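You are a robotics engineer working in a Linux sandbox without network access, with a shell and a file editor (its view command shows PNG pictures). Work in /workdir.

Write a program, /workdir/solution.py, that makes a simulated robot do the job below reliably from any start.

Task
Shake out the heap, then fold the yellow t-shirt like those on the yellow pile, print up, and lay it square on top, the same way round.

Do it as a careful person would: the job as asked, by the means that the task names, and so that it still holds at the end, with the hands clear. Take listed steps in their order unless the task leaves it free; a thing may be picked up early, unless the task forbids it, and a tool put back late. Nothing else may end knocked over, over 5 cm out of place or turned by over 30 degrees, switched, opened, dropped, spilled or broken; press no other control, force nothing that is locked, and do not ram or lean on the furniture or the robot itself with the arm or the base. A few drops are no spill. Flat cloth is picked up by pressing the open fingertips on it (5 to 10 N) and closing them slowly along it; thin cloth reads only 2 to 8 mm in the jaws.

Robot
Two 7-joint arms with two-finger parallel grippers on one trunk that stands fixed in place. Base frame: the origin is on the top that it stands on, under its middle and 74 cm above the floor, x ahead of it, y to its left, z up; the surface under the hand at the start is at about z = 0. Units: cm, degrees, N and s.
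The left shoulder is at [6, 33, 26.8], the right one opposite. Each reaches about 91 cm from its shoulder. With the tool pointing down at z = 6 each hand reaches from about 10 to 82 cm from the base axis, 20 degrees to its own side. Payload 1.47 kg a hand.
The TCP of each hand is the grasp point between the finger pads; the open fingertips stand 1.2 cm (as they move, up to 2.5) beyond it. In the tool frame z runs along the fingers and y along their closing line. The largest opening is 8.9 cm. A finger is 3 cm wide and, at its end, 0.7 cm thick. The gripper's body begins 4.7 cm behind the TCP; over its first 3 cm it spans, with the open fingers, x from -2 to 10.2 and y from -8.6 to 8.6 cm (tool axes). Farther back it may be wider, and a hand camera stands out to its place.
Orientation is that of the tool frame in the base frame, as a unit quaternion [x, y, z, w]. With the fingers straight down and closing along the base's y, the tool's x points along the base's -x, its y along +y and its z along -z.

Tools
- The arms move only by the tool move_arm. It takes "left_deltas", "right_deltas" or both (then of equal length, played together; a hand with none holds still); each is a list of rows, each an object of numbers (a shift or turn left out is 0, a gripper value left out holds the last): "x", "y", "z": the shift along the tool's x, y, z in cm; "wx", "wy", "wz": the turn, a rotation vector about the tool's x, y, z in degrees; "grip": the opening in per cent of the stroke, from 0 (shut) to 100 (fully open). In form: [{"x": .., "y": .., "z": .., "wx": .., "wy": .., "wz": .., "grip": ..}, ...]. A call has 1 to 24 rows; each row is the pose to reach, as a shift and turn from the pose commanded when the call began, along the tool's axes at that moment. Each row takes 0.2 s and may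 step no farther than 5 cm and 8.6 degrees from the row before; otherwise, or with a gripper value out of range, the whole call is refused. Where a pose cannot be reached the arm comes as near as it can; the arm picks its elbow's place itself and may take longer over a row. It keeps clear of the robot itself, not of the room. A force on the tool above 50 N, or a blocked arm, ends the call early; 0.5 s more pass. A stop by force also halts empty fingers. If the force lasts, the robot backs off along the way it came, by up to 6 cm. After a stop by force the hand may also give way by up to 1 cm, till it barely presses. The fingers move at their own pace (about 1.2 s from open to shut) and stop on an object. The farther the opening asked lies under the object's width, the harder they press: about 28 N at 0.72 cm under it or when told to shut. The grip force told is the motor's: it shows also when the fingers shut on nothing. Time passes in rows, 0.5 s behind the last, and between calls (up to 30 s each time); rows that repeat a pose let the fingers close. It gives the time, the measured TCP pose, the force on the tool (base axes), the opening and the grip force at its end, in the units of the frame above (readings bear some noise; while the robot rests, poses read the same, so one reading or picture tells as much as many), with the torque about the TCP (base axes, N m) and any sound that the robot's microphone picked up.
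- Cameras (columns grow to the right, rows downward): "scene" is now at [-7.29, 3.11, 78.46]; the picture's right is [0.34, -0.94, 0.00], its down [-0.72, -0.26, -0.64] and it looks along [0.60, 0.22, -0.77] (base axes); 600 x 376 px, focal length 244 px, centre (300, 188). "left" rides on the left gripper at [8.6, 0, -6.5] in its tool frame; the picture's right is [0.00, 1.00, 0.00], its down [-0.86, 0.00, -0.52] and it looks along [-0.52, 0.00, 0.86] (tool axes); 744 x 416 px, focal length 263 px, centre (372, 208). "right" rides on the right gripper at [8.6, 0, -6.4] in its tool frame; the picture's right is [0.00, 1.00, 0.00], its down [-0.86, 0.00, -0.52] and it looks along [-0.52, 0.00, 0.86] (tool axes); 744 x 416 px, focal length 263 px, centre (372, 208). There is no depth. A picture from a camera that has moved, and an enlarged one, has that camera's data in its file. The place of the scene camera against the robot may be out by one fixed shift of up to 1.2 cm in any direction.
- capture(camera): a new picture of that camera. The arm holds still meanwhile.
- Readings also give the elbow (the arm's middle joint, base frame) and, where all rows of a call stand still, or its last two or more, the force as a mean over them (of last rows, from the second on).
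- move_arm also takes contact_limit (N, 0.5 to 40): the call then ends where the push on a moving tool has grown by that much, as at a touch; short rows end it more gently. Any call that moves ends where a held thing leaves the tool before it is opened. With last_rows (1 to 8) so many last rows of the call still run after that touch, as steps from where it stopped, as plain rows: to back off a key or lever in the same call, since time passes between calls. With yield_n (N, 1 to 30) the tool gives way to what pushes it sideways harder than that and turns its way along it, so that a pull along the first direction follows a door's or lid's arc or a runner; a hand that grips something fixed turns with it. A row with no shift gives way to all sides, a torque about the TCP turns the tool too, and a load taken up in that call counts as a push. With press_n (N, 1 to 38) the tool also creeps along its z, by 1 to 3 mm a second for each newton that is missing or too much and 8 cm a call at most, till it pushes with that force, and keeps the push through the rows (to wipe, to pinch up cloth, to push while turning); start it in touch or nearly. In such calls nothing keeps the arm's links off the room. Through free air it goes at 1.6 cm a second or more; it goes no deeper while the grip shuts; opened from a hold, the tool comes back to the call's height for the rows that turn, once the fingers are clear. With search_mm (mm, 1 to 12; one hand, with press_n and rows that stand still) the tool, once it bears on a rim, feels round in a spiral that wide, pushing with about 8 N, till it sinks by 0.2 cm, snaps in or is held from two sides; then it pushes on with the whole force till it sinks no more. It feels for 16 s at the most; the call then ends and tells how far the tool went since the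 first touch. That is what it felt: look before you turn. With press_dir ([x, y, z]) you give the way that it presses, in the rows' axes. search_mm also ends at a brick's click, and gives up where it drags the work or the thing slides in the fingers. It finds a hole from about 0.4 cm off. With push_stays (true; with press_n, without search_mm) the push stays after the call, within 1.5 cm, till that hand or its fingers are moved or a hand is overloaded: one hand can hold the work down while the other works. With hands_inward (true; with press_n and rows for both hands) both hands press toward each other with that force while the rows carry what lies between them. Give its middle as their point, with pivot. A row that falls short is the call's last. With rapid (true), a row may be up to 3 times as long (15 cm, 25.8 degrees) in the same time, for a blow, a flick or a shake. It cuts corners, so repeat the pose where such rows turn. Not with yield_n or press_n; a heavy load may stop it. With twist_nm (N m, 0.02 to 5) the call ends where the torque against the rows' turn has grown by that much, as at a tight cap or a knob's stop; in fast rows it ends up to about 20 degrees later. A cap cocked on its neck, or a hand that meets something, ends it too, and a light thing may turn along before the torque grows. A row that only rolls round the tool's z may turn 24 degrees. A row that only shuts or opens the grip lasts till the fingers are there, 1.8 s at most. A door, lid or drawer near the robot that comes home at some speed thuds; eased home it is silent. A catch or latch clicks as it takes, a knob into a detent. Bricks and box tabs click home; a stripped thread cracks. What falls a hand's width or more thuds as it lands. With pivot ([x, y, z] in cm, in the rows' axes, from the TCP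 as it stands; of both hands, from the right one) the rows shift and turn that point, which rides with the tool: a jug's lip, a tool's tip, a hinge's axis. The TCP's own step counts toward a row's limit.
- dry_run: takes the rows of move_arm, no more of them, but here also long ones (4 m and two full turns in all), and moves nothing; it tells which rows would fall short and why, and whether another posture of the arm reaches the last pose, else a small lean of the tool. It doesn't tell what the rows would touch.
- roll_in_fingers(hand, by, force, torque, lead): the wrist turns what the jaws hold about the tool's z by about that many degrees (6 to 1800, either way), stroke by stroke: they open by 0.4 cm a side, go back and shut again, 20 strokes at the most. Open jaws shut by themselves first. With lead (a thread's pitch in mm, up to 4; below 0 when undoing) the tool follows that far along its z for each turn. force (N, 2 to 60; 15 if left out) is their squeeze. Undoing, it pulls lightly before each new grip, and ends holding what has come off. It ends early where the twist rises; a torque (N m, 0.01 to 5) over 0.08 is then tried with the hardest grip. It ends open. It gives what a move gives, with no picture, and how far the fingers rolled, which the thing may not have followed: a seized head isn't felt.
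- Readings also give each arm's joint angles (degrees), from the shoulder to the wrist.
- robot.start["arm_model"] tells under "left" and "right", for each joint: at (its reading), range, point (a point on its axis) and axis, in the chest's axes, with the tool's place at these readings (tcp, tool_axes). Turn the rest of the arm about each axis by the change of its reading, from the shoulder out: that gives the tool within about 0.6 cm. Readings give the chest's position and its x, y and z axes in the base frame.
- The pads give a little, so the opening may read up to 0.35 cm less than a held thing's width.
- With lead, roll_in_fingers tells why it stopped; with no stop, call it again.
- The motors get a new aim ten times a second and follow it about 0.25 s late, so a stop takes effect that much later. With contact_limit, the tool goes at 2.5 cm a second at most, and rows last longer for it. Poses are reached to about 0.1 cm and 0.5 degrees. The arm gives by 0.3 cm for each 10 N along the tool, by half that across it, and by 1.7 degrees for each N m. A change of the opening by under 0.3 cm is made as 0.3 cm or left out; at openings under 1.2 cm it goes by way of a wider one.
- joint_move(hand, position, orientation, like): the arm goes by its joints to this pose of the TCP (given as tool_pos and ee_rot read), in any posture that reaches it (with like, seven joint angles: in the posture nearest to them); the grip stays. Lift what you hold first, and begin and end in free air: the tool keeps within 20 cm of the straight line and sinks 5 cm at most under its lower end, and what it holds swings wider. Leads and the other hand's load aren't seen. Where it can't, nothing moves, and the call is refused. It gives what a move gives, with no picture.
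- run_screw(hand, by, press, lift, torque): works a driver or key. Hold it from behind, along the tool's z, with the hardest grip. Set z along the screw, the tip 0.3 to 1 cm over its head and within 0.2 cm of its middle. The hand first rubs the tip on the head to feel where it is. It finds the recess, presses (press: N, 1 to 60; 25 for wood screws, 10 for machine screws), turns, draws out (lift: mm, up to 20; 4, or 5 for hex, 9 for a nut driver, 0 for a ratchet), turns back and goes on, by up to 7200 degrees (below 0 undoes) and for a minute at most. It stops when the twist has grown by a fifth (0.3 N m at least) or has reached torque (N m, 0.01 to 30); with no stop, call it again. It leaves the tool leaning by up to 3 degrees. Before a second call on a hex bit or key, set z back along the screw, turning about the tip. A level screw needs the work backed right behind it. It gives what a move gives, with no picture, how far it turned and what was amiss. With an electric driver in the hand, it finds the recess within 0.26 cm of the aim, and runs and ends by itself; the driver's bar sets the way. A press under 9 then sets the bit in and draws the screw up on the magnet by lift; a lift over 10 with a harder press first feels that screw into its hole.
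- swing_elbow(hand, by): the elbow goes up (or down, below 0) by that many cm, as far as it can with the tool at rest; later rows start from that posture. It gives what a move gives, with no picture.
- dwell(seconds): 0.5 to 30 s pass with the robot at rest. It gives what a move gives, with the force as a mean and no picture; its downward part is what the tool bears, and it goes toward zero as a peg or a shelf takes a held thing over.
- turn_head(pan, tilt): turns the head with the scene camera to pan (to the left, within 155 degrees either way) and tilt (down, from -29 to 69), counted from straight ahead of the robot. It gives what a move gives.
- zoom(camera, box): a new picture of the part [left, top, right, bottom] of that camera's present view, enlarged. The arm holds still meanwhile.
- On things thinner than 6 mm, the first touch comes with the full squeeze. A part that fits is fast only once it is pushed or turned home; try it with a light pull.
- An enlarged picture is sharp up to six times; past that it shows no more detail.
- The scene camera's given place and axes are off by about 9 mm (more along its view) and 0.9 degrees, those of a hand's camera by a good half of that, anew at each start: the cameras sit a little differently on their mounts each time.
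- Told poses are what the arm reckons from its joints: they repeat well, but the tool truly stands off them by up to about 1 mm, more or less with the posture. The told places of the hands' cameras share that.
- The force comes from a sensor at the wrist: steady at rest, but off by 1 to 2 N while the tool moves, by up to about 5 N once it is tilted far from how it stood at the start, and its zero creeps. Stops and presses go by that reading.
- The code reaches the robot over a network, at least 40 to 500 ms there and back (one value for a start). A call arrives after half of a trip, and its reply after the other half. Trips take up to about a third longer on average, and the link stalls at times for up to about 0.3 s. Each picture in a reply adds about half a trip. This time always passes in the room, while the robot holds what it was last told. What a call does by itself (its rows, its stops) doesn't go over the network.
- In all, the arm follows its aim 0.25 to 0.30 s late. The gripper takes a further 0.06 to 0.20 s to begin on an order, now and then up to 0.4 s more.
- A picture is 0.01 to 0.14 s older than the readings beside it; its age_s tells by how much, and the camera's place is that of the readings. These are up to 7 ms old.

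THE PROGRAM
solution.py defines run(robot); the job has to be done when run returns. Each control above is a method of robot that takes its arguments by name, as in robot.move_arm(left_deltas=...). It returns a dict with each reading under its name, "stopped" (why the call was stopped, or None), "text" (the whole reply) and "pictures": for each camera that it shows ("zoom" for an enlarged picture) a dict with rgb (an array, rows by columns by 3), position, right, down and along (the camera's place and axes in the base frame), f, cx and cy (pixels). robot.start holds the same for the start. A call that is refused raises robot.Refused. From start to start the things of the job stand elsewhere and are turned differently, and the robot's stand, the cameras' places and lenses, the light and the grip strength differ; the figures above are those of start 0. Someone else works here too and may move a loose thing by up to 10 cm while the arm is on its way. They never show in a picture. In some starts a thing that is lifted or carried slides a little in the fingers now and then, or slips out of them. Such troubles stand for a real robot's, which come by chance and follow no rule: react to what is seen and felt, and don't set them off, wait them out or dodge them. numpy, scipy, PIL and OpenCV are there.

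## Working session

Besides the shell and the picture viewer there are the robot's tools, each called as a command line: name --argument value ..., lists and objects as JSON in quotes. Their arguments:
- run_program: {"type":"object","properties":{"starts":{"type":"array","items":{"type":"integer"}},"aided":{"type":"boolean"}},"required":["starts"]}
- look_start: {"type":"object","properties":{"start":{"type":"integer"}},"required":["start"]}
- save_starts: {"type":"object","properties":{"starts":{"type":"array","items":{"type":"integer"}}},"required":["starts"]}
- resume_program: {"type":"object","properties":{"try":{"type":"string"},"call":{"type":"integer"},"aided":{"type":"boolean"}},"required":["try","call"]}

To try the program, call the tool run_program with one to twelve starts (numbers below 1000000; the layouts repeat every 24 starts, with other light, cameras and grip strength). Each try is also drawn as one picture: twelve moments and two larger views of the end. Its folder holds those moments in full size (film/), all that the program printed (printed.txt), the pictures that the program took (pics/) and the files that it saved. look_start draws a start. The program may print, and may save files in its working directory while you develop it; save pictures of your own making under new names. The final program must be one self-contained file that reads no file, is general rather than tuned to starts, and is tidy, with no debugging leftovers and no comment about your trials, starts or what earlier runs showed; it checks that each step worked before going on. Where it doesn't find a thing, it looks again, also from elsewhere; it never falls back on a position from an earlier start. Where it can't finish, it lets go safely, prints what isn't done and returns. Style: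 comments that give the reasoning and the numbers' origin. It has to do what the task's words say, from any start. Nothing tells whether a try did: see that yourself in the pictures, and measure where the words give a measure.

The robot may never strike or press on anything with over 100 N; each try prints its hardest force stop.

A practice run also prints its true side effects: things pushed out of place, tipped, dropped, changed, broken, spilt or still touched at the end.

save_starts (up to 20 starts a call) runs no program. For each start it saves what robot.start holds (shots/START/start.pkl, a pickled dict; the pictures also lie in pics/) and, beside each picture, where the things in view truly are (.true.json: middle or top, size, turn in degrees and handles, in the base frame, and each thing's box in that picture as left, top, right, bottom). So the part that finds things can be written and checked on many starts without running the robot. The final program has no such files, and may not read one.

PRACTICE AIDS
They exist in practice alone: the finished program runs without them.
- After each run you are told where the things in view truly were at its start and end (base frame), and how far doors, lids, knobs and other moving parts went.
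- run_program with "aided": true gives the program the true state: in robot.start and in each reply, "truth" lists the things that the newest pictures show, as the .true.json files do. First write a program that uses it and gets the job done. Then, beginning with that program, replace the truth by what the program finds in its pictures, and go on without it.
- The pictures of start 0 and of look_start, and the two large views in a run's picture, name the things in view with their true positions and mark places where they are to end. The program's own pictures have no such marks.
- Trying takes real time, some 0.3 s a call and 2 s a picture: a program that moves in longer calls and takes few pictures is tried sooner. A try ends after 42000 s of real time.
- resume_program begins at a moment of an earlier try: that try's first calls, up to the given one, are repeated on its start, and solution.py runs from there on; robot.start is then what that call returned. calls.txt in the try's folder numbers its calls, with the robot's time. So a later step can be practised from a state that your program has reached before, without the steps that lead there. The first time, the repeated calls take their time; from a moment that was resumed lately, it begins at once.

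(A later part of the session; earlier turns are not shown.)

```bash
cd /workdir; ls; wc -l src/*.py; cat work/build.sh
```

```text
__pycache__
old
pics
runs
shots
solution.py
src
start0
work
   287 src/a_geo.py
    65 src/b_see.py
   337 src/b_see2.py
   362 src/c_arm.py
   629 src/d_job.py
    73 src/y_log.py
    93 src/z10.py
    64 src/z11.py
    79 src/z14.py
    72 src/z15.py
   108 src/z16.py
  2169 total
#!/bin/bash
# usage: build.sh [extra files...]
cd /workdir; cat src/a_geo.py src/b_see.py src/b_see2.py src/c_arm.py src/d_job.py "$@" > solution.py; python3 -m py_compile solution.py
```

```bash
cd /workdir; cat src/a_geo.py src/b_see.py
```

```text
from collections import namedtuple
from itertools import permutations, product

import cv2
import numpy as np
from scipy import ndimage
from scipy.spatial.distance import cdist
from scipy.spatial.transform import Rotation

LEFT, RIGHT = "left", "right"
HANDS = (LEFT, RIGHT)
OTHER = {LEFT: RIGHT, RIGHT: LEFT}
SIDE = {LEFT: 1, RIGHT: -1}
SHOULDER = {LEFT: np.array([6.0, 33.0, 26.8]), RIGHT: np.array([6.0, -33.0, 26.8])}
UP = np.array([0.0, 0.0, 1.0])


class Trouble(Exception):
    """A step did not work; the text says what was seen or felt."""


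# ------------------------------------------------------------------ geometry

def vec(*values):
    return np.array(values, float)


def norm(v):
    return np.linalg.norm(v, axis=-1)


def unit(v):
    v = np.asarray(v, float)
    return v / np.maximum(norm(v), 1e-9)[..., None]


def wrap(angle, half=180.0):
    return (angle + half) % (2 * half) - half


def heading(v):
    return np.degrees(np.arctan2(v[..., 1], v[..., 0]))


def along(angle):
    return np.stack([np.cos(np.radians(angle)), np.sin(np.radians(angle))], -1)


def lattice(first, second):
    return np.stack(np.meshgrid(first, second, indexing="ij"), -1).astype(float)


def at_height(points, z):
    points = np.asarray(points, float)[..., :2]
    return np.concatenate([points, np.broadcast_to(z, points.shape[:-1])[..., None]], -1)


def subdivide(path, parts):
    """Cuts each leg of a path (its last axis but one) into equal parts."""
    t = np.arange(parts)[:, None] / parts
    legs = path[..., :-1, None, :] * (1 - t) + path[..., 1:, None, :] * t
    return np.concatenate([legs.reshape(path.shape[:-2] + (-1, path.shape[-1])), path[..., -1:, :]], -2)


class Frame:
    """A place on the table. Local points are (across, ahead), with an optional height."""

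    def __init__(self, origin, angle):
        self.origin, self.angle = np.asarray(origin, float), angle
        self.axes = np.array([along(angle - 90), along(angle)])

    def world(self, points):
        points = np.array(points, float)
        points[..., :2] = self.origin + points[..., :2] @ self.axes
        return points

    def local(self, points):
        return (np.asarray(points)[..., :2] - self.origin) @ self.axes.T


def bearing(hand, point):
    """The heading from the shoulder. It runs on through the inner side and past the back,
    as the arm goes there between the mast and its own base, away from the walls."""
    inward = -60 * SIDE[hand]
    return inward + wrap(heading(np.asarray(point)[..., :2] - SHOULDER[hand][:2]) - inward)


# A pose is [x, y, z, yaw, lean_x, lean_y]: yaw is the heading of the tool's x (the
# camera's side), lean is the way and the angle by which the fingers leave the vertical.
# Yaw is kept within 180 degrees of the hand's bearing from its shoulder, so that a
# straight blend of two poses never winds the last joint through its stop.

def pose(hand, xy, z, yaw=None, lean=(0.0, 0.0)):
    out = bearing(hand, xy)
    return np.r_[xy[:2], z, out if yaw is None else out + wrap(yaw - out), lean]


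def raised(poses, dz):
    return poses + vec(0, 0, dz, 0, 0, 0)


def shifted(poses, shift):
    return poses + np.r_[shift, 0, 0, 0, 0]


def tool_axes(poses):
    poses = np.asarray(poses)
    tilt = np.stack([poses[..., 5], -poses[..., 4], 0 * poses[..., 4]], -1).reshape(-1, 3)
    c, s = along(poses[..., 3]).reshape(-1, 2).T
    upright = np.array([[c, s, 0 * c], [s, -c, 0 * c], [0 * c, 0 * c, 0 * c - 1]]).transpose(2, 0, 1)
    return (Rotation.from_rotvec(tilt, degrees=True).as_matrix() @ upright).reshape(poses.shape[:-1] + (3, 3))


def pose_of(hand, position, axes, last_joint):
    lean = unit(axes[..., :2, 2]) * np.degrees(np.arccos(np.clip(-axes[..., 2:, 2], -1, 1)))
    x = Rotation.from_rotvec(at_height(lean[..., ::-1] * (-1, 1), 0.0), degrees=True).apply(axes[..., 0].copy())
    about = bearing(hand, position) - last_joint
    return np.concatenate([position, (about + wrap(heading(x) - about))[..., None], lean], -1)


# From arm_model, with the arm straight up: the step to each joint from the one before. The joints
# turn about z and y by turns, and the left arm's readings count the z turns the other way.
JOINT_STEPS = np.array([(0, 0, 0), (0, 0, 0), (0, 0, 0), (5.25, 0, 29.3), (-7.75, 0, 0), (0, 0, 34.3), (-7.6, 0, 0)])
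JOINT_RANGE = np.array([(-175, -116, -175, -3, -175, -95, -175), (175, 118, 175, 181, 175, 178, 175)])
JOINT_SENSE = {LEFT: vec(-1, 1, -1, 1, -1, 1, -1), RIGHT: np.ones(7)}
HAND_LENGTH, WRIST_STEP, WRIST_REACH = 24.6, 7.6, (13.5, 64.0)
# Arm and hand as balls: link, middle in that link's axes, radius. The arm's were laid over its
# pictures; the hand's follow its description, with the jaws half open and the camera at -x.
BALLS = np.array([
    (1, 0, 7, 0, 6), (1, 0, 6, 12, 4.5), (2, 3, 6, 22, 5), (3, 0, 0, 0, 5.5), (3, 0, -6.5, 0, 5.5),
    (3, -7.75, -8.5, 7, 5), (3, -7.75, 0, 8, 5.3), (3, -7.75, 0, 18, 5.2), (4, 0, -8, 27.5, 3.8),
    (4, 0, -6.5, 34.3, 4.6), (5, 0, 0, 0, 4.8), (6, 0, 0, -4.5, 4.5), (6, 0, 0, 6, 5),
    (6, 0, 2, 14.6, 4), (6, 0, -2, 14.6, 4), (6, 0, 4.2, 19.1, 2.4), (6, 0, -4.2, 19.1, 2.4), (6, 0, 2, 25.4, 1.5),
    (6, 0, -2, 25.4, 1.5), (6, -8.6, 0, 17.6, 2.4), (6, -5.5, 0, 12.6, 2.2), (6, 5.5, 0, 11.6, 2.6)])
LINK, RADII = BALLS[:, 0].astype(int), BALLS[:, 4]


def links(hand, joints):
    """The places and axes of the seven links."""
    place, axes = SHOULDER[hand], np.eye(3)
    places, frames = [], []
    for k, step in enumerate(JOINT_STEPS):
        c, s = np.moveaxis(along(joints[..., k]), -1, 0)
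        a, b = (2, 0) if k % 2 else (0, 1)
        turn = np.zeros(c.shape + (3, 3)) + np.eye(3)
        turn[..., a, a], turn[..., a, b], turn[..., b, a], turn[..., b, b] = c, -s, s, c
        place, axes = place + axes @ step, axes @ turn
        places.append(np.broadcast_to(place, c.shape + (3,)))
        frames.append(axes)
    return np.stack(places, -2), np.stack(frames, -3)


def tcp_of(hand, joints):
    places, frames = links(hand, joints)
    return places[..., 6, :] + HAND_LENGTH * frames[..., 6, :, 2]


def poses_of(hand, joints):
    axes = links(hand, joints)[1][..., 6, :, :] * (-1, -1, 1)
    return pose_of(hand, tcp_of(hand, joints), axes, joints[..., 6])


def approach(hand, joints, poses, times, moving=np.ones(7)):
    """Steps the joints toward the poses by the least motion, which is how the robot does it."""
    goal = tool_axes(poses) * (-1, -1, 1)
    for _ in range(times):
        places, frames = links(hand, joints)
        pivots = np.where(np.arange(7)[:, None] % 2, frames[..., 1], frames[..., 2])
        tcp = places[..., 6, :] + HAND_LENGTH * pivots[..., 6, :]
        rates = np.concatenate([np.cross(pivots, tcp[..., None, :] - places) / 100, pivots], -1) * moving[:, None]
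        miss = np.concatenate([(poses[..., :3] - tcp) / 100, np.cross(frames[..., 6, :, :], goal, axis=-2).sum(-1) / 2], -1)
        step = rates @ np.linalg.solve(np.swapaxes(rates, -1, -2) @ rates + 1e-4 * np.eye(6), miss[..., None])
        step = np.degrees(step[..., 0])
        joints = joints + step / np.maximum(abs(step).max(-1, keepdims=True) / 35, 1)
    return joints


def elbow_up(hand, poses):
    """The joints that give these poses with the elbow as high as the first joint's stop allows."""
    out = bearing(hand, poses)
    guess = np.stack(np.broadcast_arrays(out, 0, 0, 110, 0, 70, out - poses[..., 3]), -1)
    joints = approach(hand, guess, poses, 6, vec(1, 1, 0, 1, 1, 1, 1))
    excess = joints[..., :1] - np.clip(joints[..., :1], -156, 156)
    if excess.any():
        joints = approach(hand, joints + excess * vec(-1, 0, 1, 0, 0, 0, 0), poses, 3, vec(0, 1, 1, 1, 1, 1, 1))
    return joints


def joints_along(hand, paths, joints=None):
    """The joints at each pose of the paths, setting out from given ones or with the elbow up."""
    joints = elbow_up(hand, paths[..., 0, :]) if joints is None else np.broadcast_to(joints, paths.shape[:-2] + (7,))
    found = []
    for poses in np.moveaxis(paths, -2, 0):
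        joints = approach(hand, joints, poses, 2)
        found.append(joints)
    return np.stack(found, -2)


def balls_of(hand, joints):
    places, frames = links(hand, joints)
    return places[..., LINK, :] + np.einsum("...bij,bj->...bi", frames[..., LINK, :, :], BALLS[:, 1:4])


def within_reach(hand, poses):
    """Leans the tool from or toward the shoulder as little as brings the wrist into reach."""
    leans = np.array(sorted(range(-20, 51, 5), key=abs), float)
    tries = np.repeat(poses[..., None, :], len(leans), -2)
    tries[..., 4:] += along(bearing(hand, poses))[..., None, :] * leans[:, None]
    lean = np.radians(norm(tries[..., 4:]))[..., None]
    fingers = np.concatenate([unit(tries[..., 4:]) * np.sin(lean), -np.cos(lean)], -1)
    flange = tries[..., :3] - HAND_LENGTH * fingers
    side = at_height(along(bearing(hand, flange) + 90), 0.0)
    span = norm(flange - WRIST_STEP * unit(np.cross(fingers, side)) - SHOULDER[hand])
    # A wrist right over the shoulder would spin the first joint, so 10 cm are kept from there.
    margin = np.min([span - WRIST_REACH[0], WRIST_REACH[1] - span, norm(flange[..., :2] - SHOULDER[hand][:2]) - 10], 0)
    first = np.argmax(np.minimum(margin, 3), -1)
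    return np.take_along_axis(tries, first[..., None, None], -2)[..., 0, :]


def gaps_between(left_joints, right_joints):
    """The least gap between the arms, for each pairing of a left path with a right one."""
    a = np.moveaxis(balls_of(LEFT, left_joints), 1, 0).astype(np.float32)
    b = np.moveaxis(balls_of(RIGHT, right_joints), 1, 0).astype(np.float32)
    a, b = a.reshape(len(a), -1, 3), b.reshape(len(b), -1, 3)
    squares = (a * a).sum(-1)[:, :, None] + (b * b).sum(-1)[:, None] - 2 * a @ b.transpose(0, 2, 1)
    nearest = np.sqrt(np.maximum(squares.min(0), 0)).reshape(len(left_joints), len(RADII), len(right_joints), -1)
    return (nearest - RADII[:, None, None] - RADII).min((1, 3))


def post_gap(points, centre, radius, top):
    aside, above = norm(points[..., :2] - centre[:2]) - radius, points[..., 2] - top
    return np.hypot(np.maximum(aside, 0), np.maximum(above, 0)) + np.minimum(np.maximum(aside, above), 0)


class Room:
    """The table top as a rectangle: u runs to the long wall, v along it to the open end."""

    # Triangulated in the pictures: the walls stand 1 cm behind the top, and the window sill
    # juts 5 cm over it, 15 to 19 cm up, along the last 31 cm before the open end.
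    WALL_GAP, SILL_DEPTH, SILL_LENGTH, SILL_Z = 1.0, 5.0, 31.0, (15.0, 19.0)

    def __init__(self, angle, low, high):
        self.angle, self.low, self.high = angle, vec(*low), vec(*high)
        self.doubt = 1.0  # how much nearer than measured the walls may be
        self.axes = np.array([along(angle), along(angle + 90)])

    def inside(self, points):
        """How far points are from the nearest edge of the top (negative: beyond it)."""
        uv = np.asarray(points)[..., :2] @ self.axes.T
        return np.minimum(uv - self.low, self.high - uv).min(-1)

    def free(self, points):
        """How far table points are from an edge and from the feet of the robot."""
        feet = [norm(points[..., :2] - SHOULDER[h][:2]) - 6.5 for h in HANDS]
        return np.min(feet + [norm(points[..., :2] - vec(2, 0)) - 6, self.inside(points)], 0)

    def gaps(self, points):
        """How far points are from the walls and the sill."""
        u, v = np.moveaxis(points[..., :2] @ self.axes.T, -1, 0)
        z = points[..., 2]
        sill = norm(np.maximum(np.stack([self.high[0] - self.SILL_DEPTH - u, self.high[1] - self.SILL_LENGTH - v,
                                         np.maximum(self.SILL_Z[0] - z, z - self.SILL_Z[1])], -1), 0))
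        return np.min([self.high[0] + self.WALL_GAP - u, v - self.low[1] + self.WALL_GAP, sill + self.WALL_GAP], 0) - self.doubt

    def clearance(self, hand, poses, joints, load=()):
        """The least room that hand and arm have, the ends of reach and of the joints included.
        A load is a set of balls (across the jaws, depth under the fingertips, radius)."""
        balls, (places, frames) = balls_of(hand, joints), links(hand, joints)
        tcp = places[..., 6, :] + HAND_LENGTH * frames[..., 6, :, 2]
        radii = RADII
        for across, depth, radius in load:
            ball = tcp + 3 * frames[..., 6, :, 2] + across * unit(np.cross(frames[..., 6, :, 1], UP)) - depth * UP
            balls, radii = np.concatenate([balls, ball[..., None, :]], -2), np.r_[radii, radius]
        own = np.where(np.r_[LINK == 6, np.ones(len(load))], post_gap(balls, SHOULDER[hand], 6, 33), 99)
        robot = np.min([own, post_gap(balls, SHOULDER[OTHER[hand]], 8, 36),
                        post_gap(balls, vec(0, 0), 2.5, 90), post_gap(balls, vec(3, 0), 4.5, 10)], 0) - radii
        stops = np.minimum(joints - JOINT_RANGE[0], JOINT_RANGE[1] - joints).min(-1)
        # With the wrist straight two joints line up, and the arm may wind itself round them.
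        guarded = np.min([robot[..., :len(RADII)].min(-1), WRIST_REACH[1] - norm(places[..., 5, :] - SHOULDER[hand]),
                          8 - 4 * norm(tcp - poses[..., :3]), stops / 3 - 1, joints[..., 5] / 3 - 1], 0)
        # The robot itself keeps within these bounds, so a near miss counts for less than at a wall.
        table = 2 * (balls[..., :len(RADII), 2] - RADII)[..., RADII > 2].min(-1)
        return np.min([(self.gaps(balls) - radii).min(-1), table, robot[..., len(RADII):].min(-1, initial=99),
                       np.maximum(guarded, guarded / 4)], 0)

    def clearance_at(self, hand, poses):
        return self.clearance(hand, poses, elbow_up(hand, poses))


# -------------------------------------------------------------------- vision

def project(picture, points):
    d = np.asarray(points, float) - picture["position"]
    depth = np.maximum(d @ picture["along"], 1e-3)
    return np.stack([picture["cx"] + picture["f"] * (d @ picture["right"]) / depth,
                     picture["cy"] + picture["f"] * (d @ picture["down"]) / depth], -1)


def unproject(picture, pixels, z):
    pixels = np.asarray(pixels, float)
    ray = picture["along"] + ((pixels[..., :1] - picture["cx"]) * picture["right"]
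                              + (pixels[..., 1:] - picture["cy"]) * picture["down"]) / picture["f"]
    return picture["position"] + ray * (z - picture["position"][2]) / np.minimum(ray[..., 2:], -1e-3)


def log_colour(picture, blur=0.8):
    """Logarithms of red, green and blue: their differences depend little on light and shade."""
    return np.moveaxis(np.log(cv2.GaussianBlur(picture["rgb"].astype(np.float32), (0, 0), blur) + 4), -1, 0)


def sample(picture, layer, points, outside=np.nan):
    """Values of a per-pixel layer where the picture shows a grid of points."""
    pixels = (project(picture, points) - 0.5).astype(np.float32)
    return cv2.remap(layer.astype(np.float32), pixels[..., 0], pixels[..., 1], cv2.INTER_LINEAR,
                     borderValue=outside)


TABLE_SIZE = (80, 120)  # measured in plan views of the top


def find_room(pictures):
    """Fits the table's rectangle. Walls and floor are both warmer in colour than the grey top,
    so red over blue steps up across each of its edges, by 0.06 at the least."""
    ticks = np.arange(-110.0, 110.5)
    grid = np.stack(np.meshgrid(ticks, ticks, [0.0], indexing="ij"), -1)[:, :, 0]
    slopes = []
    for picture in pictures:
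        red, _, blue = log_colour(picture, 1.0)
        warmth = cv2.GaussianBlur(sample(picture, red - blue, grid), (5, 5), 1.0)
        slope = np.nan_to_num(np.stack(np.gradient(warmth), -1))
        # Capped, so that the length of an edge counts and not its contrast.
        slopes.append(slope / np.maximum(norm(slope), 0.02)[..., None])
    slope = np.sum(slopes, 0).astype(np.float32)
    middle = len(ticks) // 2

    def fit(angle):
        turn = cv2.getRotationMatrix2D((middle, middle), -angle, 1)
        turned = cv2.warpAffine(slope, turn, slope.shape[:2]) @ np.array([along(angle), along(angle + 90)]).T
        steps = turned * (abs(turned) > 0.9 * norm(turned)[..., None])
        score = 0
        for k in (0, 1):
            # Sum along each side, for every place of the rectangle's low corner.
            sums = np.cumsum(steps[..., k], 1 - k)
            (a, b), size = np.ogrid[middle - 45:middle, middle - 95:middle - 30], TABLE_SIZE
            sides = sums[a + size[0], b + size[1]] - sums[a + size[0], b] - sums[a, b + size[1]] + sums[a, b]
            score = score + sides
        i, j = np.unravel_index(np.argmax(score), score.shape)
        return score[i, j], angle, vec(i - 45, j - 95)

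    _, angle, _ = max((fit(a) for a in np.arange(-66, 24, 3.0)), key=lambda f: f[0])
    _, angle, low = max((fit(a) for a in angle + np.arange(-2, 2.1, 0.5)), key=lambda f: f[0])
    return Room(angle, low, low + TABLE_SIZE)
```

```bash
cd /workdir; cat src/b_see2.py
```

```text
def yellow_mask(picture):
    """Green squared over red times blue is e^0.55 on the shirts and about e^0.06 on the table."""
    red, green, blue = log_colour(picture)
    mask = (2 * green - red - blue > 0.3) & (red - green > -0.6) & (green > np.log(22))
    return cv2.morphologyEx(mask.astype(np.uint8), cv2.MORPH_OPEN, np.ones((3, 3), np.uint8))


def other_things(picture, room):
    """Table points covered by something strongly coloured that is not yellow."""
    red, green, blue = log_colour(picture, 1.5)
    grid = at_height(lattice(np.arange(-60, 90, 2), np.arange(-90, 70, 2)), 1.5)
    tint = sample(picture, np.where(green > np.log(18), red + blue - 2 * green, 0), grid, 0)
    return grid[ndimage.binary_opening((tint > 0.3) & (room.inside(grid) > 2), np.ones((2, 2)))][:, :2]


def resample(outline, step):
    closed = np.r_[outline, outline[:1]]
    run = np.r_[0, np.cumsum(norm(np.diff(closed, axis=0)))]
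    return np.stack([np.interp(np.arange(0, run[-1], step), run, c) for c in closed.T], -1)


NUDGES = np.array(list(product((0, -1, 1), repeat=3))) * (1, 1, 3)


def laid_out(places, points):
    """Local points in each of many frames, given as (x, y, angle)."""
    return places[:, None, :2] + points @ np.stack([along(places[:, 2] - 90), along(places[:, 2])], 1)


def best_place(misfit, places):
    """Improves guesses of (x, y, angle) in ever smaller steps; gives the best with its misfit."""
    for step in (1.5, 1.5, 1, 1, 0.5, 0.5, 0.25, 0.25, 0.12):
        tries = places[:, None] + step * NUDGES
        places = tries[np.arange(len(tries)), misfit(tries.reshape(-1, 3)).reshape(len(tries), -1).argmin(1)]
    misfits = misfit(places)
    return misfits.min(), places[misfits.argmin()]


class Shape:
    """An area in plan view."""

    CELL, STEP, MARGIN = 0.25, 0.3, 20.0

    def __init__(self, corners):
        self.outline = resample(corners, self.STEP)
        self.low = self.outline.min(0) - self.MARGIN
        self.mask = np.zeros(((np.ptp(self.outline, axis=0) + 2 * self.MARGIN) / self.CELL).astype(int), np.uint8)
        cv2.fillPoly(self.mask, [np.round((self.outline - self.low)[:, ::-1] / self.CELL * 16).astype(np.int32)], 1, shift=4)
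        self.points = self.low + np.argwhere(self.mask) * self.CELL
        self.area, self.centre = len(self.points) * self.CELL ** 2, self.points.mean(0)
        inner, outer = (cv2.distanceTransform(m, cv2.DIST_L2, 5) for m in (self.mask, 1 - self.mask))
        self.distance = (outer - inner) * self.CELL

    def outside(self, points):
        """How far points lie outside the rim (negative: inside)."""
        cells = np.moveaxis((np.asarray(points) - self.low) / self.CELL, -1, 0)
        return ndimage.map_coordinates(self.distance, cells.reshape(2, -1), order=1, mode="nearest").reshape(cells.shape[1:])

    def covers(self, points):
        return (self.outside(points) < 0).astype(float)

    def inward(self, points, radius=3.0):
        """The way into the cloth from rim points, and the share of a disc round them that is
        cloth: a half on a straight edge, a quarter at a square corner."""
        disc = lattice(*[np.linspace(-radius, radius, 16)] * 2).reshape(-1, 2)
        disc = disc[norm(disc) < radius]
        inside = self.covers(np.asarray(points)[..., None, :] + disc)
        return unit(inside @ disc), inside.mean(-1)

    def tips(self):
        """The rim's outward corners, the sharpest first."""
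        share = ndimage.gaussian_filter1d(self.inward(self.outline)[1], 1.0, mode="wrap")
        found = np.flatnonzero((share <= ndimage.minimum_filter1d(share, 21, mode="wrap")) & (share < 0.41))
        return self.outline[found[np.argsort(share[found])]]

    def farthest(self, measure):
        """The rim point with the greatest measure; a corner counts up to 3 cm more than an edge."""
        return self.outline[np.argmax(measure(self.outline) - 12 * self.inward(self.outline)[1])]

    def ends(self):
        first = self.farthest(lambda p: norm(p[:, None] - p[::5]).max(1))
        return first, self.farthest(lambda p: norm(p - first))

    def settle(self, frames, points):
        """From the best of some guesses, the frame that puts its local points on the rim."""
        places = np.array([(*frame.origin, frame.angle) for frame in frames])
        _, place = best_place(lambda tries: np.minimum(abs(self.outside(laid_out(tries, points))), 2).mean(-1), places)
        return Frame(place[:2], place[2])

    def rim_from(self, frame, start, way):
        """The last cloth on the way out from a point, all in a frame."""
        ray = start + np.arange(0, 30, 0.1)[:, None] * way
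        return ray[np.flatnonzero(np.r_[True, self.outside(frame.world(ray[1:])) < 0])[-1]]

    def box(self):
        """The tightest rectangle: middle, sides, heading of the first side, share that is cloth."""
        middle, sides, angle = cv2.minAreaRect(self.outline.astype(np.float32))
        return vec(*middle), vec(*sides), angle, self.area / max(np.prod(sides), 1)


class Patch(Shape):
    """A yellow area of a picture, taken to lie at a given height."""

    def __init__(self, picture, contour, z):
        super().__init__(unproject(picture, contour + 0.5, z)[:, :2])
        self.picture, self.z = picture, z
        height, width = picture["rgb"].shape[:2]
        self.cut = bool((contour < 2).any() or (contour > (width - 3, height - 3)).any())

    def printed(self):
        """The points that show the green print: red is below green there, well above on yellow."""
        red, green, _ = log_colour(self.picture)
        points = self.points[ndimage.binary_erosion(self.mask, iterations=4)[self.mask > 0]]
        hue = sample(self.picture, red - green, at_height(points, self.z)[:, None, :][::2], 9)[:, 0]
        return points[::2][hue < np.median(hue) - 0.28]


def patches(picture, room, z):
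    """The yellow areas on the table, the largest first."""
    found = []
    for contour in cv2.findContours(yellow_mask(picture), cv2.RETR_EXTERNAL, cv2.CHAIN_APPROX_NONE)[0]:
        points = unproject(picture, contour[:, 0] + 0.5, z)[:, :2]
        if len(points) > 30 and np.mean(room.inside(points) > -3) > 0.7 and np.ptp(points, axis=0).max() < 120:
            if cv2.contourArea(points.astype(np.float32)) > 25:
                found.append(Patch(picture, contour[:, 0], z))
    return sorted(found, key=lambda patch: -patch.area)


def realign(patch, picture, point, near=9.0):
    """How far the cloth round a point lies from where the patch has it, as a hand camera sees
    it from near, and the share of that view which then agrees."""
    slack, cell = 6.5, Patch.CELL
    ticks = np.arange(-near, near + 0.01, cell)
    layer = 2.0 * yellow_mask(picture) - 1
    layer[int(picture["cy"] + 0.15 * picture["f"]):] = 0  # the fingers stand below this row
    seen = sample(picture, layer, at_height(point + lattice(ticks, ticks), patch.z), 0)
    ticks = np.arange(-near - slack, near + slack + 0.01, cell)
    expected = (2 * patch.covers(point + lattice(ticks, ticks)) - 1).astype(np.float32)
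    match = cv2.matchTemplate(expected, seen, cv2.TM_CCORR) / max(abs(seen).sum(), 1)
    shifts = lattice(*[np.linspace(slack, -slack, len(match))] * 2)
    best = np.unravel_index(np.argmax(match - (norm(shifts) / near) ** 2 / 8), match.shape)
    return shifts[best], (1 + match[best]) / 2


FULL_PRINT = 60  # points of Patch.printed; the whole print gives about 130


class Packet(Frame):
    """A folded shirt: its middle, its heading toward the collar, its width and length."""

    def __init__(self, patch):
        middle, sides, angle, self.fill = patch.box()
        green = patch.printed()
        if patch.cut or len(green) < FULL_PRINT:
            raise Trouble("no whole folded shirt with a print is in view")
        # The print lies nearer to the fold than to the collar.
        quarter = int(np.round((heading(middle - green.mean(0)) - angle) / 90))
        super().__init__(middle, wrap(angle + 90 * quarter))
        self.length, self.width = sides[quarter % 2], sides[1 - quarter % 2]
        self.patch = patch
        # A box would follow one side if the sides are not parallel, so the middle line is fitted.
        ys = np.linspace(-0.36, 0.3, 6) * self.length
        for _ in range(2):
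            self.sides = np.array([[patch.rim_from(self, vec(0, y), vec(k, 0))[0] for k in (-1, 1)] for y in ys])
            slope, x = np.polyfit(ys, self.sides.mean(1), 1)
            super().__init__(self.world((x, 0)), self.angle - np.degrees(np.arctan(slope)))
        edge = np.mean([patch.rim_from(self, vec(x, 0), vec(0, -1))[1] for x in (-2, 0, 2)])
        self.fold = Frame(self.world((0, edge)), self.angle)


# The open shirt, measured in plan views, in cm from the middle of its hem.
HEM_CORNER, ARMPIT, CUFF, SLEEVE_TIP = vec(15.3, 0), vec(15.6, 26.4), vec(19.2, 25.3), vec(24.2, 33)
SHOULDER_END, COLLAR, LENGTH, PRINT_MIDDLE = vec(14, 39.7), vec(6.6, 42.7), 43.7, vec(0, 29)
HALF_PATTERN = np.array([HEM_CORNER, ARMPIT, CUFF, SLEEVE_TIP, SHOULDER_END, COLLAR, (5.2, LENGTH), (2.5, 42.2)])
PATTERN = Shape(np.r_[HALF_PATTERN, HALF_PATTERN[::-1] * (-1, 1)])


class Shirt(Frame):
    """The pattern laid on a patch, open or doubled over along one straight edge of the patch,
    as a shirt lies after it was put down from two hands. The frame is that of the collar's side.
    misfit is the mean distance between the two rims."""

    def __init__(self, patch):
        self.patch, self.green = patch, patch.printed()
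        hull = cv2.approxPolyDP(cv2.convexHull(patch.outline.astype(np.float32)), 1.2, True)[:, 0].astype(float)
        edges = sorted(zip(hull, np.roll(hull, 1, 0)), key=lambda edge: -norm(edge[0] - edge[1]))[:2]
        fits = [self.fit(*edge, lost) for edge in edges for lost in (0, 3)] + [self.fit(*edges[0], 6)]
        self.misfit, (x, y, angle), self.crease = min(fits, key=lambda fit: fit[0])
        super().__init__(vec(x, y) - PATTERN.centre[1] * along(angle), angle)
        if self.crease.local(self.world((0, LENGTH)))[1] < 0:
            super().__init__(self.crease.world(self.crease.local(self.origin) * (1, -1)), wrap(2 * self.crease.angle - 180 - angle))

    def fit(self, a, b, lost):
        """lost is the width of cloth, on each side of the crease, that is rolled up in it."""
        patch = self.patch
        crease = Frame(a, heading(b - a) + 90)
        crease = Frame(a, crease.angle + 180 * (crease.local(patch.centre)[1] < 0))
        rim = patch.outline[::6]
        rim = rim[crease.local(rim)[:, 1] > 1.5]
        crease = Frame(crease.world((0, -lost)), crease.angle)
        rims = np.array([rim, crease.world(crease.local(rim) * (1, -1))])
        pattern = np.r_[PATTERN.outline[::7], [PRINT_MIDDLE]] - PATTERN.centre

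        def misfit(places):
            axes = np.stack([along(places[:, 2] - 90), along(places[:, 2])], 1)
            laid = crease.local(laid_out(places, pattern))
            laid[..., 1] = np.maximum(abs(laid[..., 1]), lost)
            laid = crease.world(laid)
            over = np.clip(patch.outside(laid), 0, 5).mean(-1) + lost / 10
            if len(self.green) > 20:
                over += 0.2 * np.clip(norm(laid[:, -1] - np.median(self.green, 0)) - 3.5, 0, 6)
            local = (rims[:, None] - places[:, None, :2]) @ axes.transpose(0, 2, 1) + PATTERN.centre
            return over + np.minimum(abs(PATTERN.outside(local).min(0)), 5).mean(-1)

        # The shirt's middle lies near the patch, or up to half its depth nearer to the crease.
        x, y = crease.local(patch.centre)
        middles = crease.world(lattice(x + np.arange(-9, 9.1, 3), np.arange(-1, y + 4, 3)).reshape(-1, 2))
        places = np.array([(*middle, angle) for middle in middles for angle in range(0, 360, 10)])
        return *best_place(misfit, places[np.argsort(misfit(places))[:12]]), crease

    def placed(self, points):
        """Where points of the pattern lie, those beyond the crease doubled back."""
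        laid = self.crease.local(self.world(points))
        laid[..., 1] = abs(laid[..., 1])
        return self.crease.world(laid)

    def lies_free(self, point):
        """Whether no other part lies on or under a point of the pattern."""
        mirrored = self.crease.world(self.crease.local(self.world(point)) * (1, -1))
        return PATTERN.outside(self.local(mirrored)) > 2.5

    def top_grips(self):
        """A point of the rim on each side of the collar, as far out on the sleeve as lies free,
        and how far they are apart on the open shirt; None if a side has no such point."""
        rim, grips, span = self.patch.outline, [], 0.0
        corners = self.patch.inward(rim)[1]
        for k in (1, -1):
            edge = np.linspace(SLEEVE_TIP, SHOULDER_END, 4) * (k, 1)
            depths = self.crease.local(self.world(np.r_[edge, [CUFF * (k, 1)]]))[:, 1]
            if depths.min() < 4 and depths.max() > -4:
                # The crease runs out through this sleeve, so the shirt ends there in a point.
                way = self.crease.axes[0] * np.sign((self.placed(edge[1]) - self.patch.centre) @ self.crease.axes[0])
                at_collar = norm(rim - self.placed(COLLAR * (k, 1))) < 4.5
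                grip = rim[np.argmax(rim @ way - 12 * corners - norm(rim - self.placed(edge[0])) / 3 - 9 * at_collar)]
                point = edge[np.argmin(norm(self.placed(edge) - grip))]
            else:
                point = next((p for p in edge if self.lies_free(p)), None)
                if point is None:
                    return None
                grip = rim[np.argmin(norm(rim - self.placed(point)) + 20 * corners * (abs(point[0]) == SLEEVE_TIP[0]))]
            if norm(grip - self.placed(point)) > 8:
                return None
            grips.append(grip)
            span += abs(point[0])
        return grips, span

    def free_corner(self, point):
        """Where a corner of the pattern can be pinched with no other part on or under it, or None."""
        place = self.crease.local(self.world(point))
        rim = self.patch.outline[norm(self.patch.outline - self.placed(point)) < 5]
        if len(rim) and (abs(place[1]) < 5 or self.lies_free(point)):
            shares = self.patch.inward(rim)[1]
            if shares.min() < 0.42:
                return rim[np.argmin(shares + norm(rim - self.placed(point)) / 60)]
        return None


# The hem and 12 cm of each side, which is short of where a sleeve may lie.
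LOWER_BODY = np.r_[np.c_[np.linspace(-1, 1, 21) * HEM_CORNER[0], np.zeros(21)],
                   lattice(vec(-1, 1) * HEM_CORNER[0], np.arange(1.5, 12.1, 1.5)).reshape(-1, 2)]


def find_hem(patch):
    """The shirt's frame, if its hem lies straight between two square corners; otherwise None."""
    found = []
    for tip, k in product(patch.tips(), (1, -1)):
        angle = heading(patch.inward(tip, 7.0)[0]) - 45 * k
        frame = patch.settle([Frame(tip - k * HEM_CORNER[0] * along(angle - 90), angle)], LOWER_BODY)
        rim = frame.local(patch.outline)
        gaps = np.r_[patch.outside(frame.world(LOWER_BODY)), PATTERN.outside(rim[rim[:, 1] < 11])]
        if frame.local(patch.centre)[1] > 14 and patch.area > 900:
            found.append((abs(gaps).max(), frame))
    misfit, frame = min(found, key=lambda fit: fit[0], default=(9, None))
    return frame if misfit < 2.8 else None


class Style:
    crease, tuck_step = (8.6, 7.6), 3.0
    grip_lean, opening, bite, up_lean, lean, overhang, low, lay_step = 8, 60, 3.8, 50, 50, 2.0, 0.7, 2.5


def crease_x(y):
    """Where the sides are folded: to the pile's width, less the roll of the fold. The hem end,
    which comes to lie underneath, is a little narrower so that it does not show."""
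    return np.interp(y, (0, LENGTH), Style.crease)


def outline_after(sides):
    """The rim of the shirt with these sides folded in, without the sleeve of an open side."""
    x, y = PATTERN.outline[::5].T
    folded = np.isin(np.sign(x), sides)
    limit = np.where(folded, crease_x(y), 99)
    return np.c_[np.clip(x, -limit, limit), y][folded | (abs(x) < 11) | (y < 20)]


class FaceUp(Frame):
    """The shirt lying print up, with none, one or both of its sides folded under.
    open_sides are those still to be folded; flaw says why it cannot be folded, if so."""

    def __init__(self, patch):
        self.patch, green, fits = patch, patch.printed(), []
        middle = np.median(green, 0) if len(green) else patch.centre
        guesses = np.array([(*middle, angle) for angle in range(0, 360, 6)])
        for sides in ((), (1,), (-1,), (1, -1)):
            points = outline_after(sides) - PRINT_MIDDLE

            def misfit(places):
                return np.minimum(abs(patch.outside(laid_out(places, points))), 2).mean(-1)

            fits.append(best_place(misfit, guesses[np.argsort(misfit(guesses))[:3]]))
        self.misfit, (x, y, angle) = min(fits, key=lambda fit: fit[0])
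        super().__init__(vec(x, y) - PRINT_MIDDLE[1] * along(angle), wrap(angle))
        x, y = self.local(patch.outline).T
        self.open_sides = [k for k in (1, -1) if (k * x).max() > 10.8]
        self.neck = y[abs(x) < 8].max(initial=0)
        strip = outline_after((1, -1))
        gaps, ends = patch.outside(self.world(strip)), abs(strip[:, 0]) < 7
        self.flaw = None
        if len(green) < FULL_PRINT or norm(self.local(middle) - PRINT_MIDDLE) > 3:
            self.flaw = "its print does not show in its place"
        elif self.misfit > 0.85 or abs(gaps[ends]).max() > 2.8:
            self.flaw = "it does not lie straight"
        elif gaps[abs(strip[:, 1] - 20) < 18].max() > 1.8:
            self.flaw = "a side is folded too far"
        self.gaps = gaps
```

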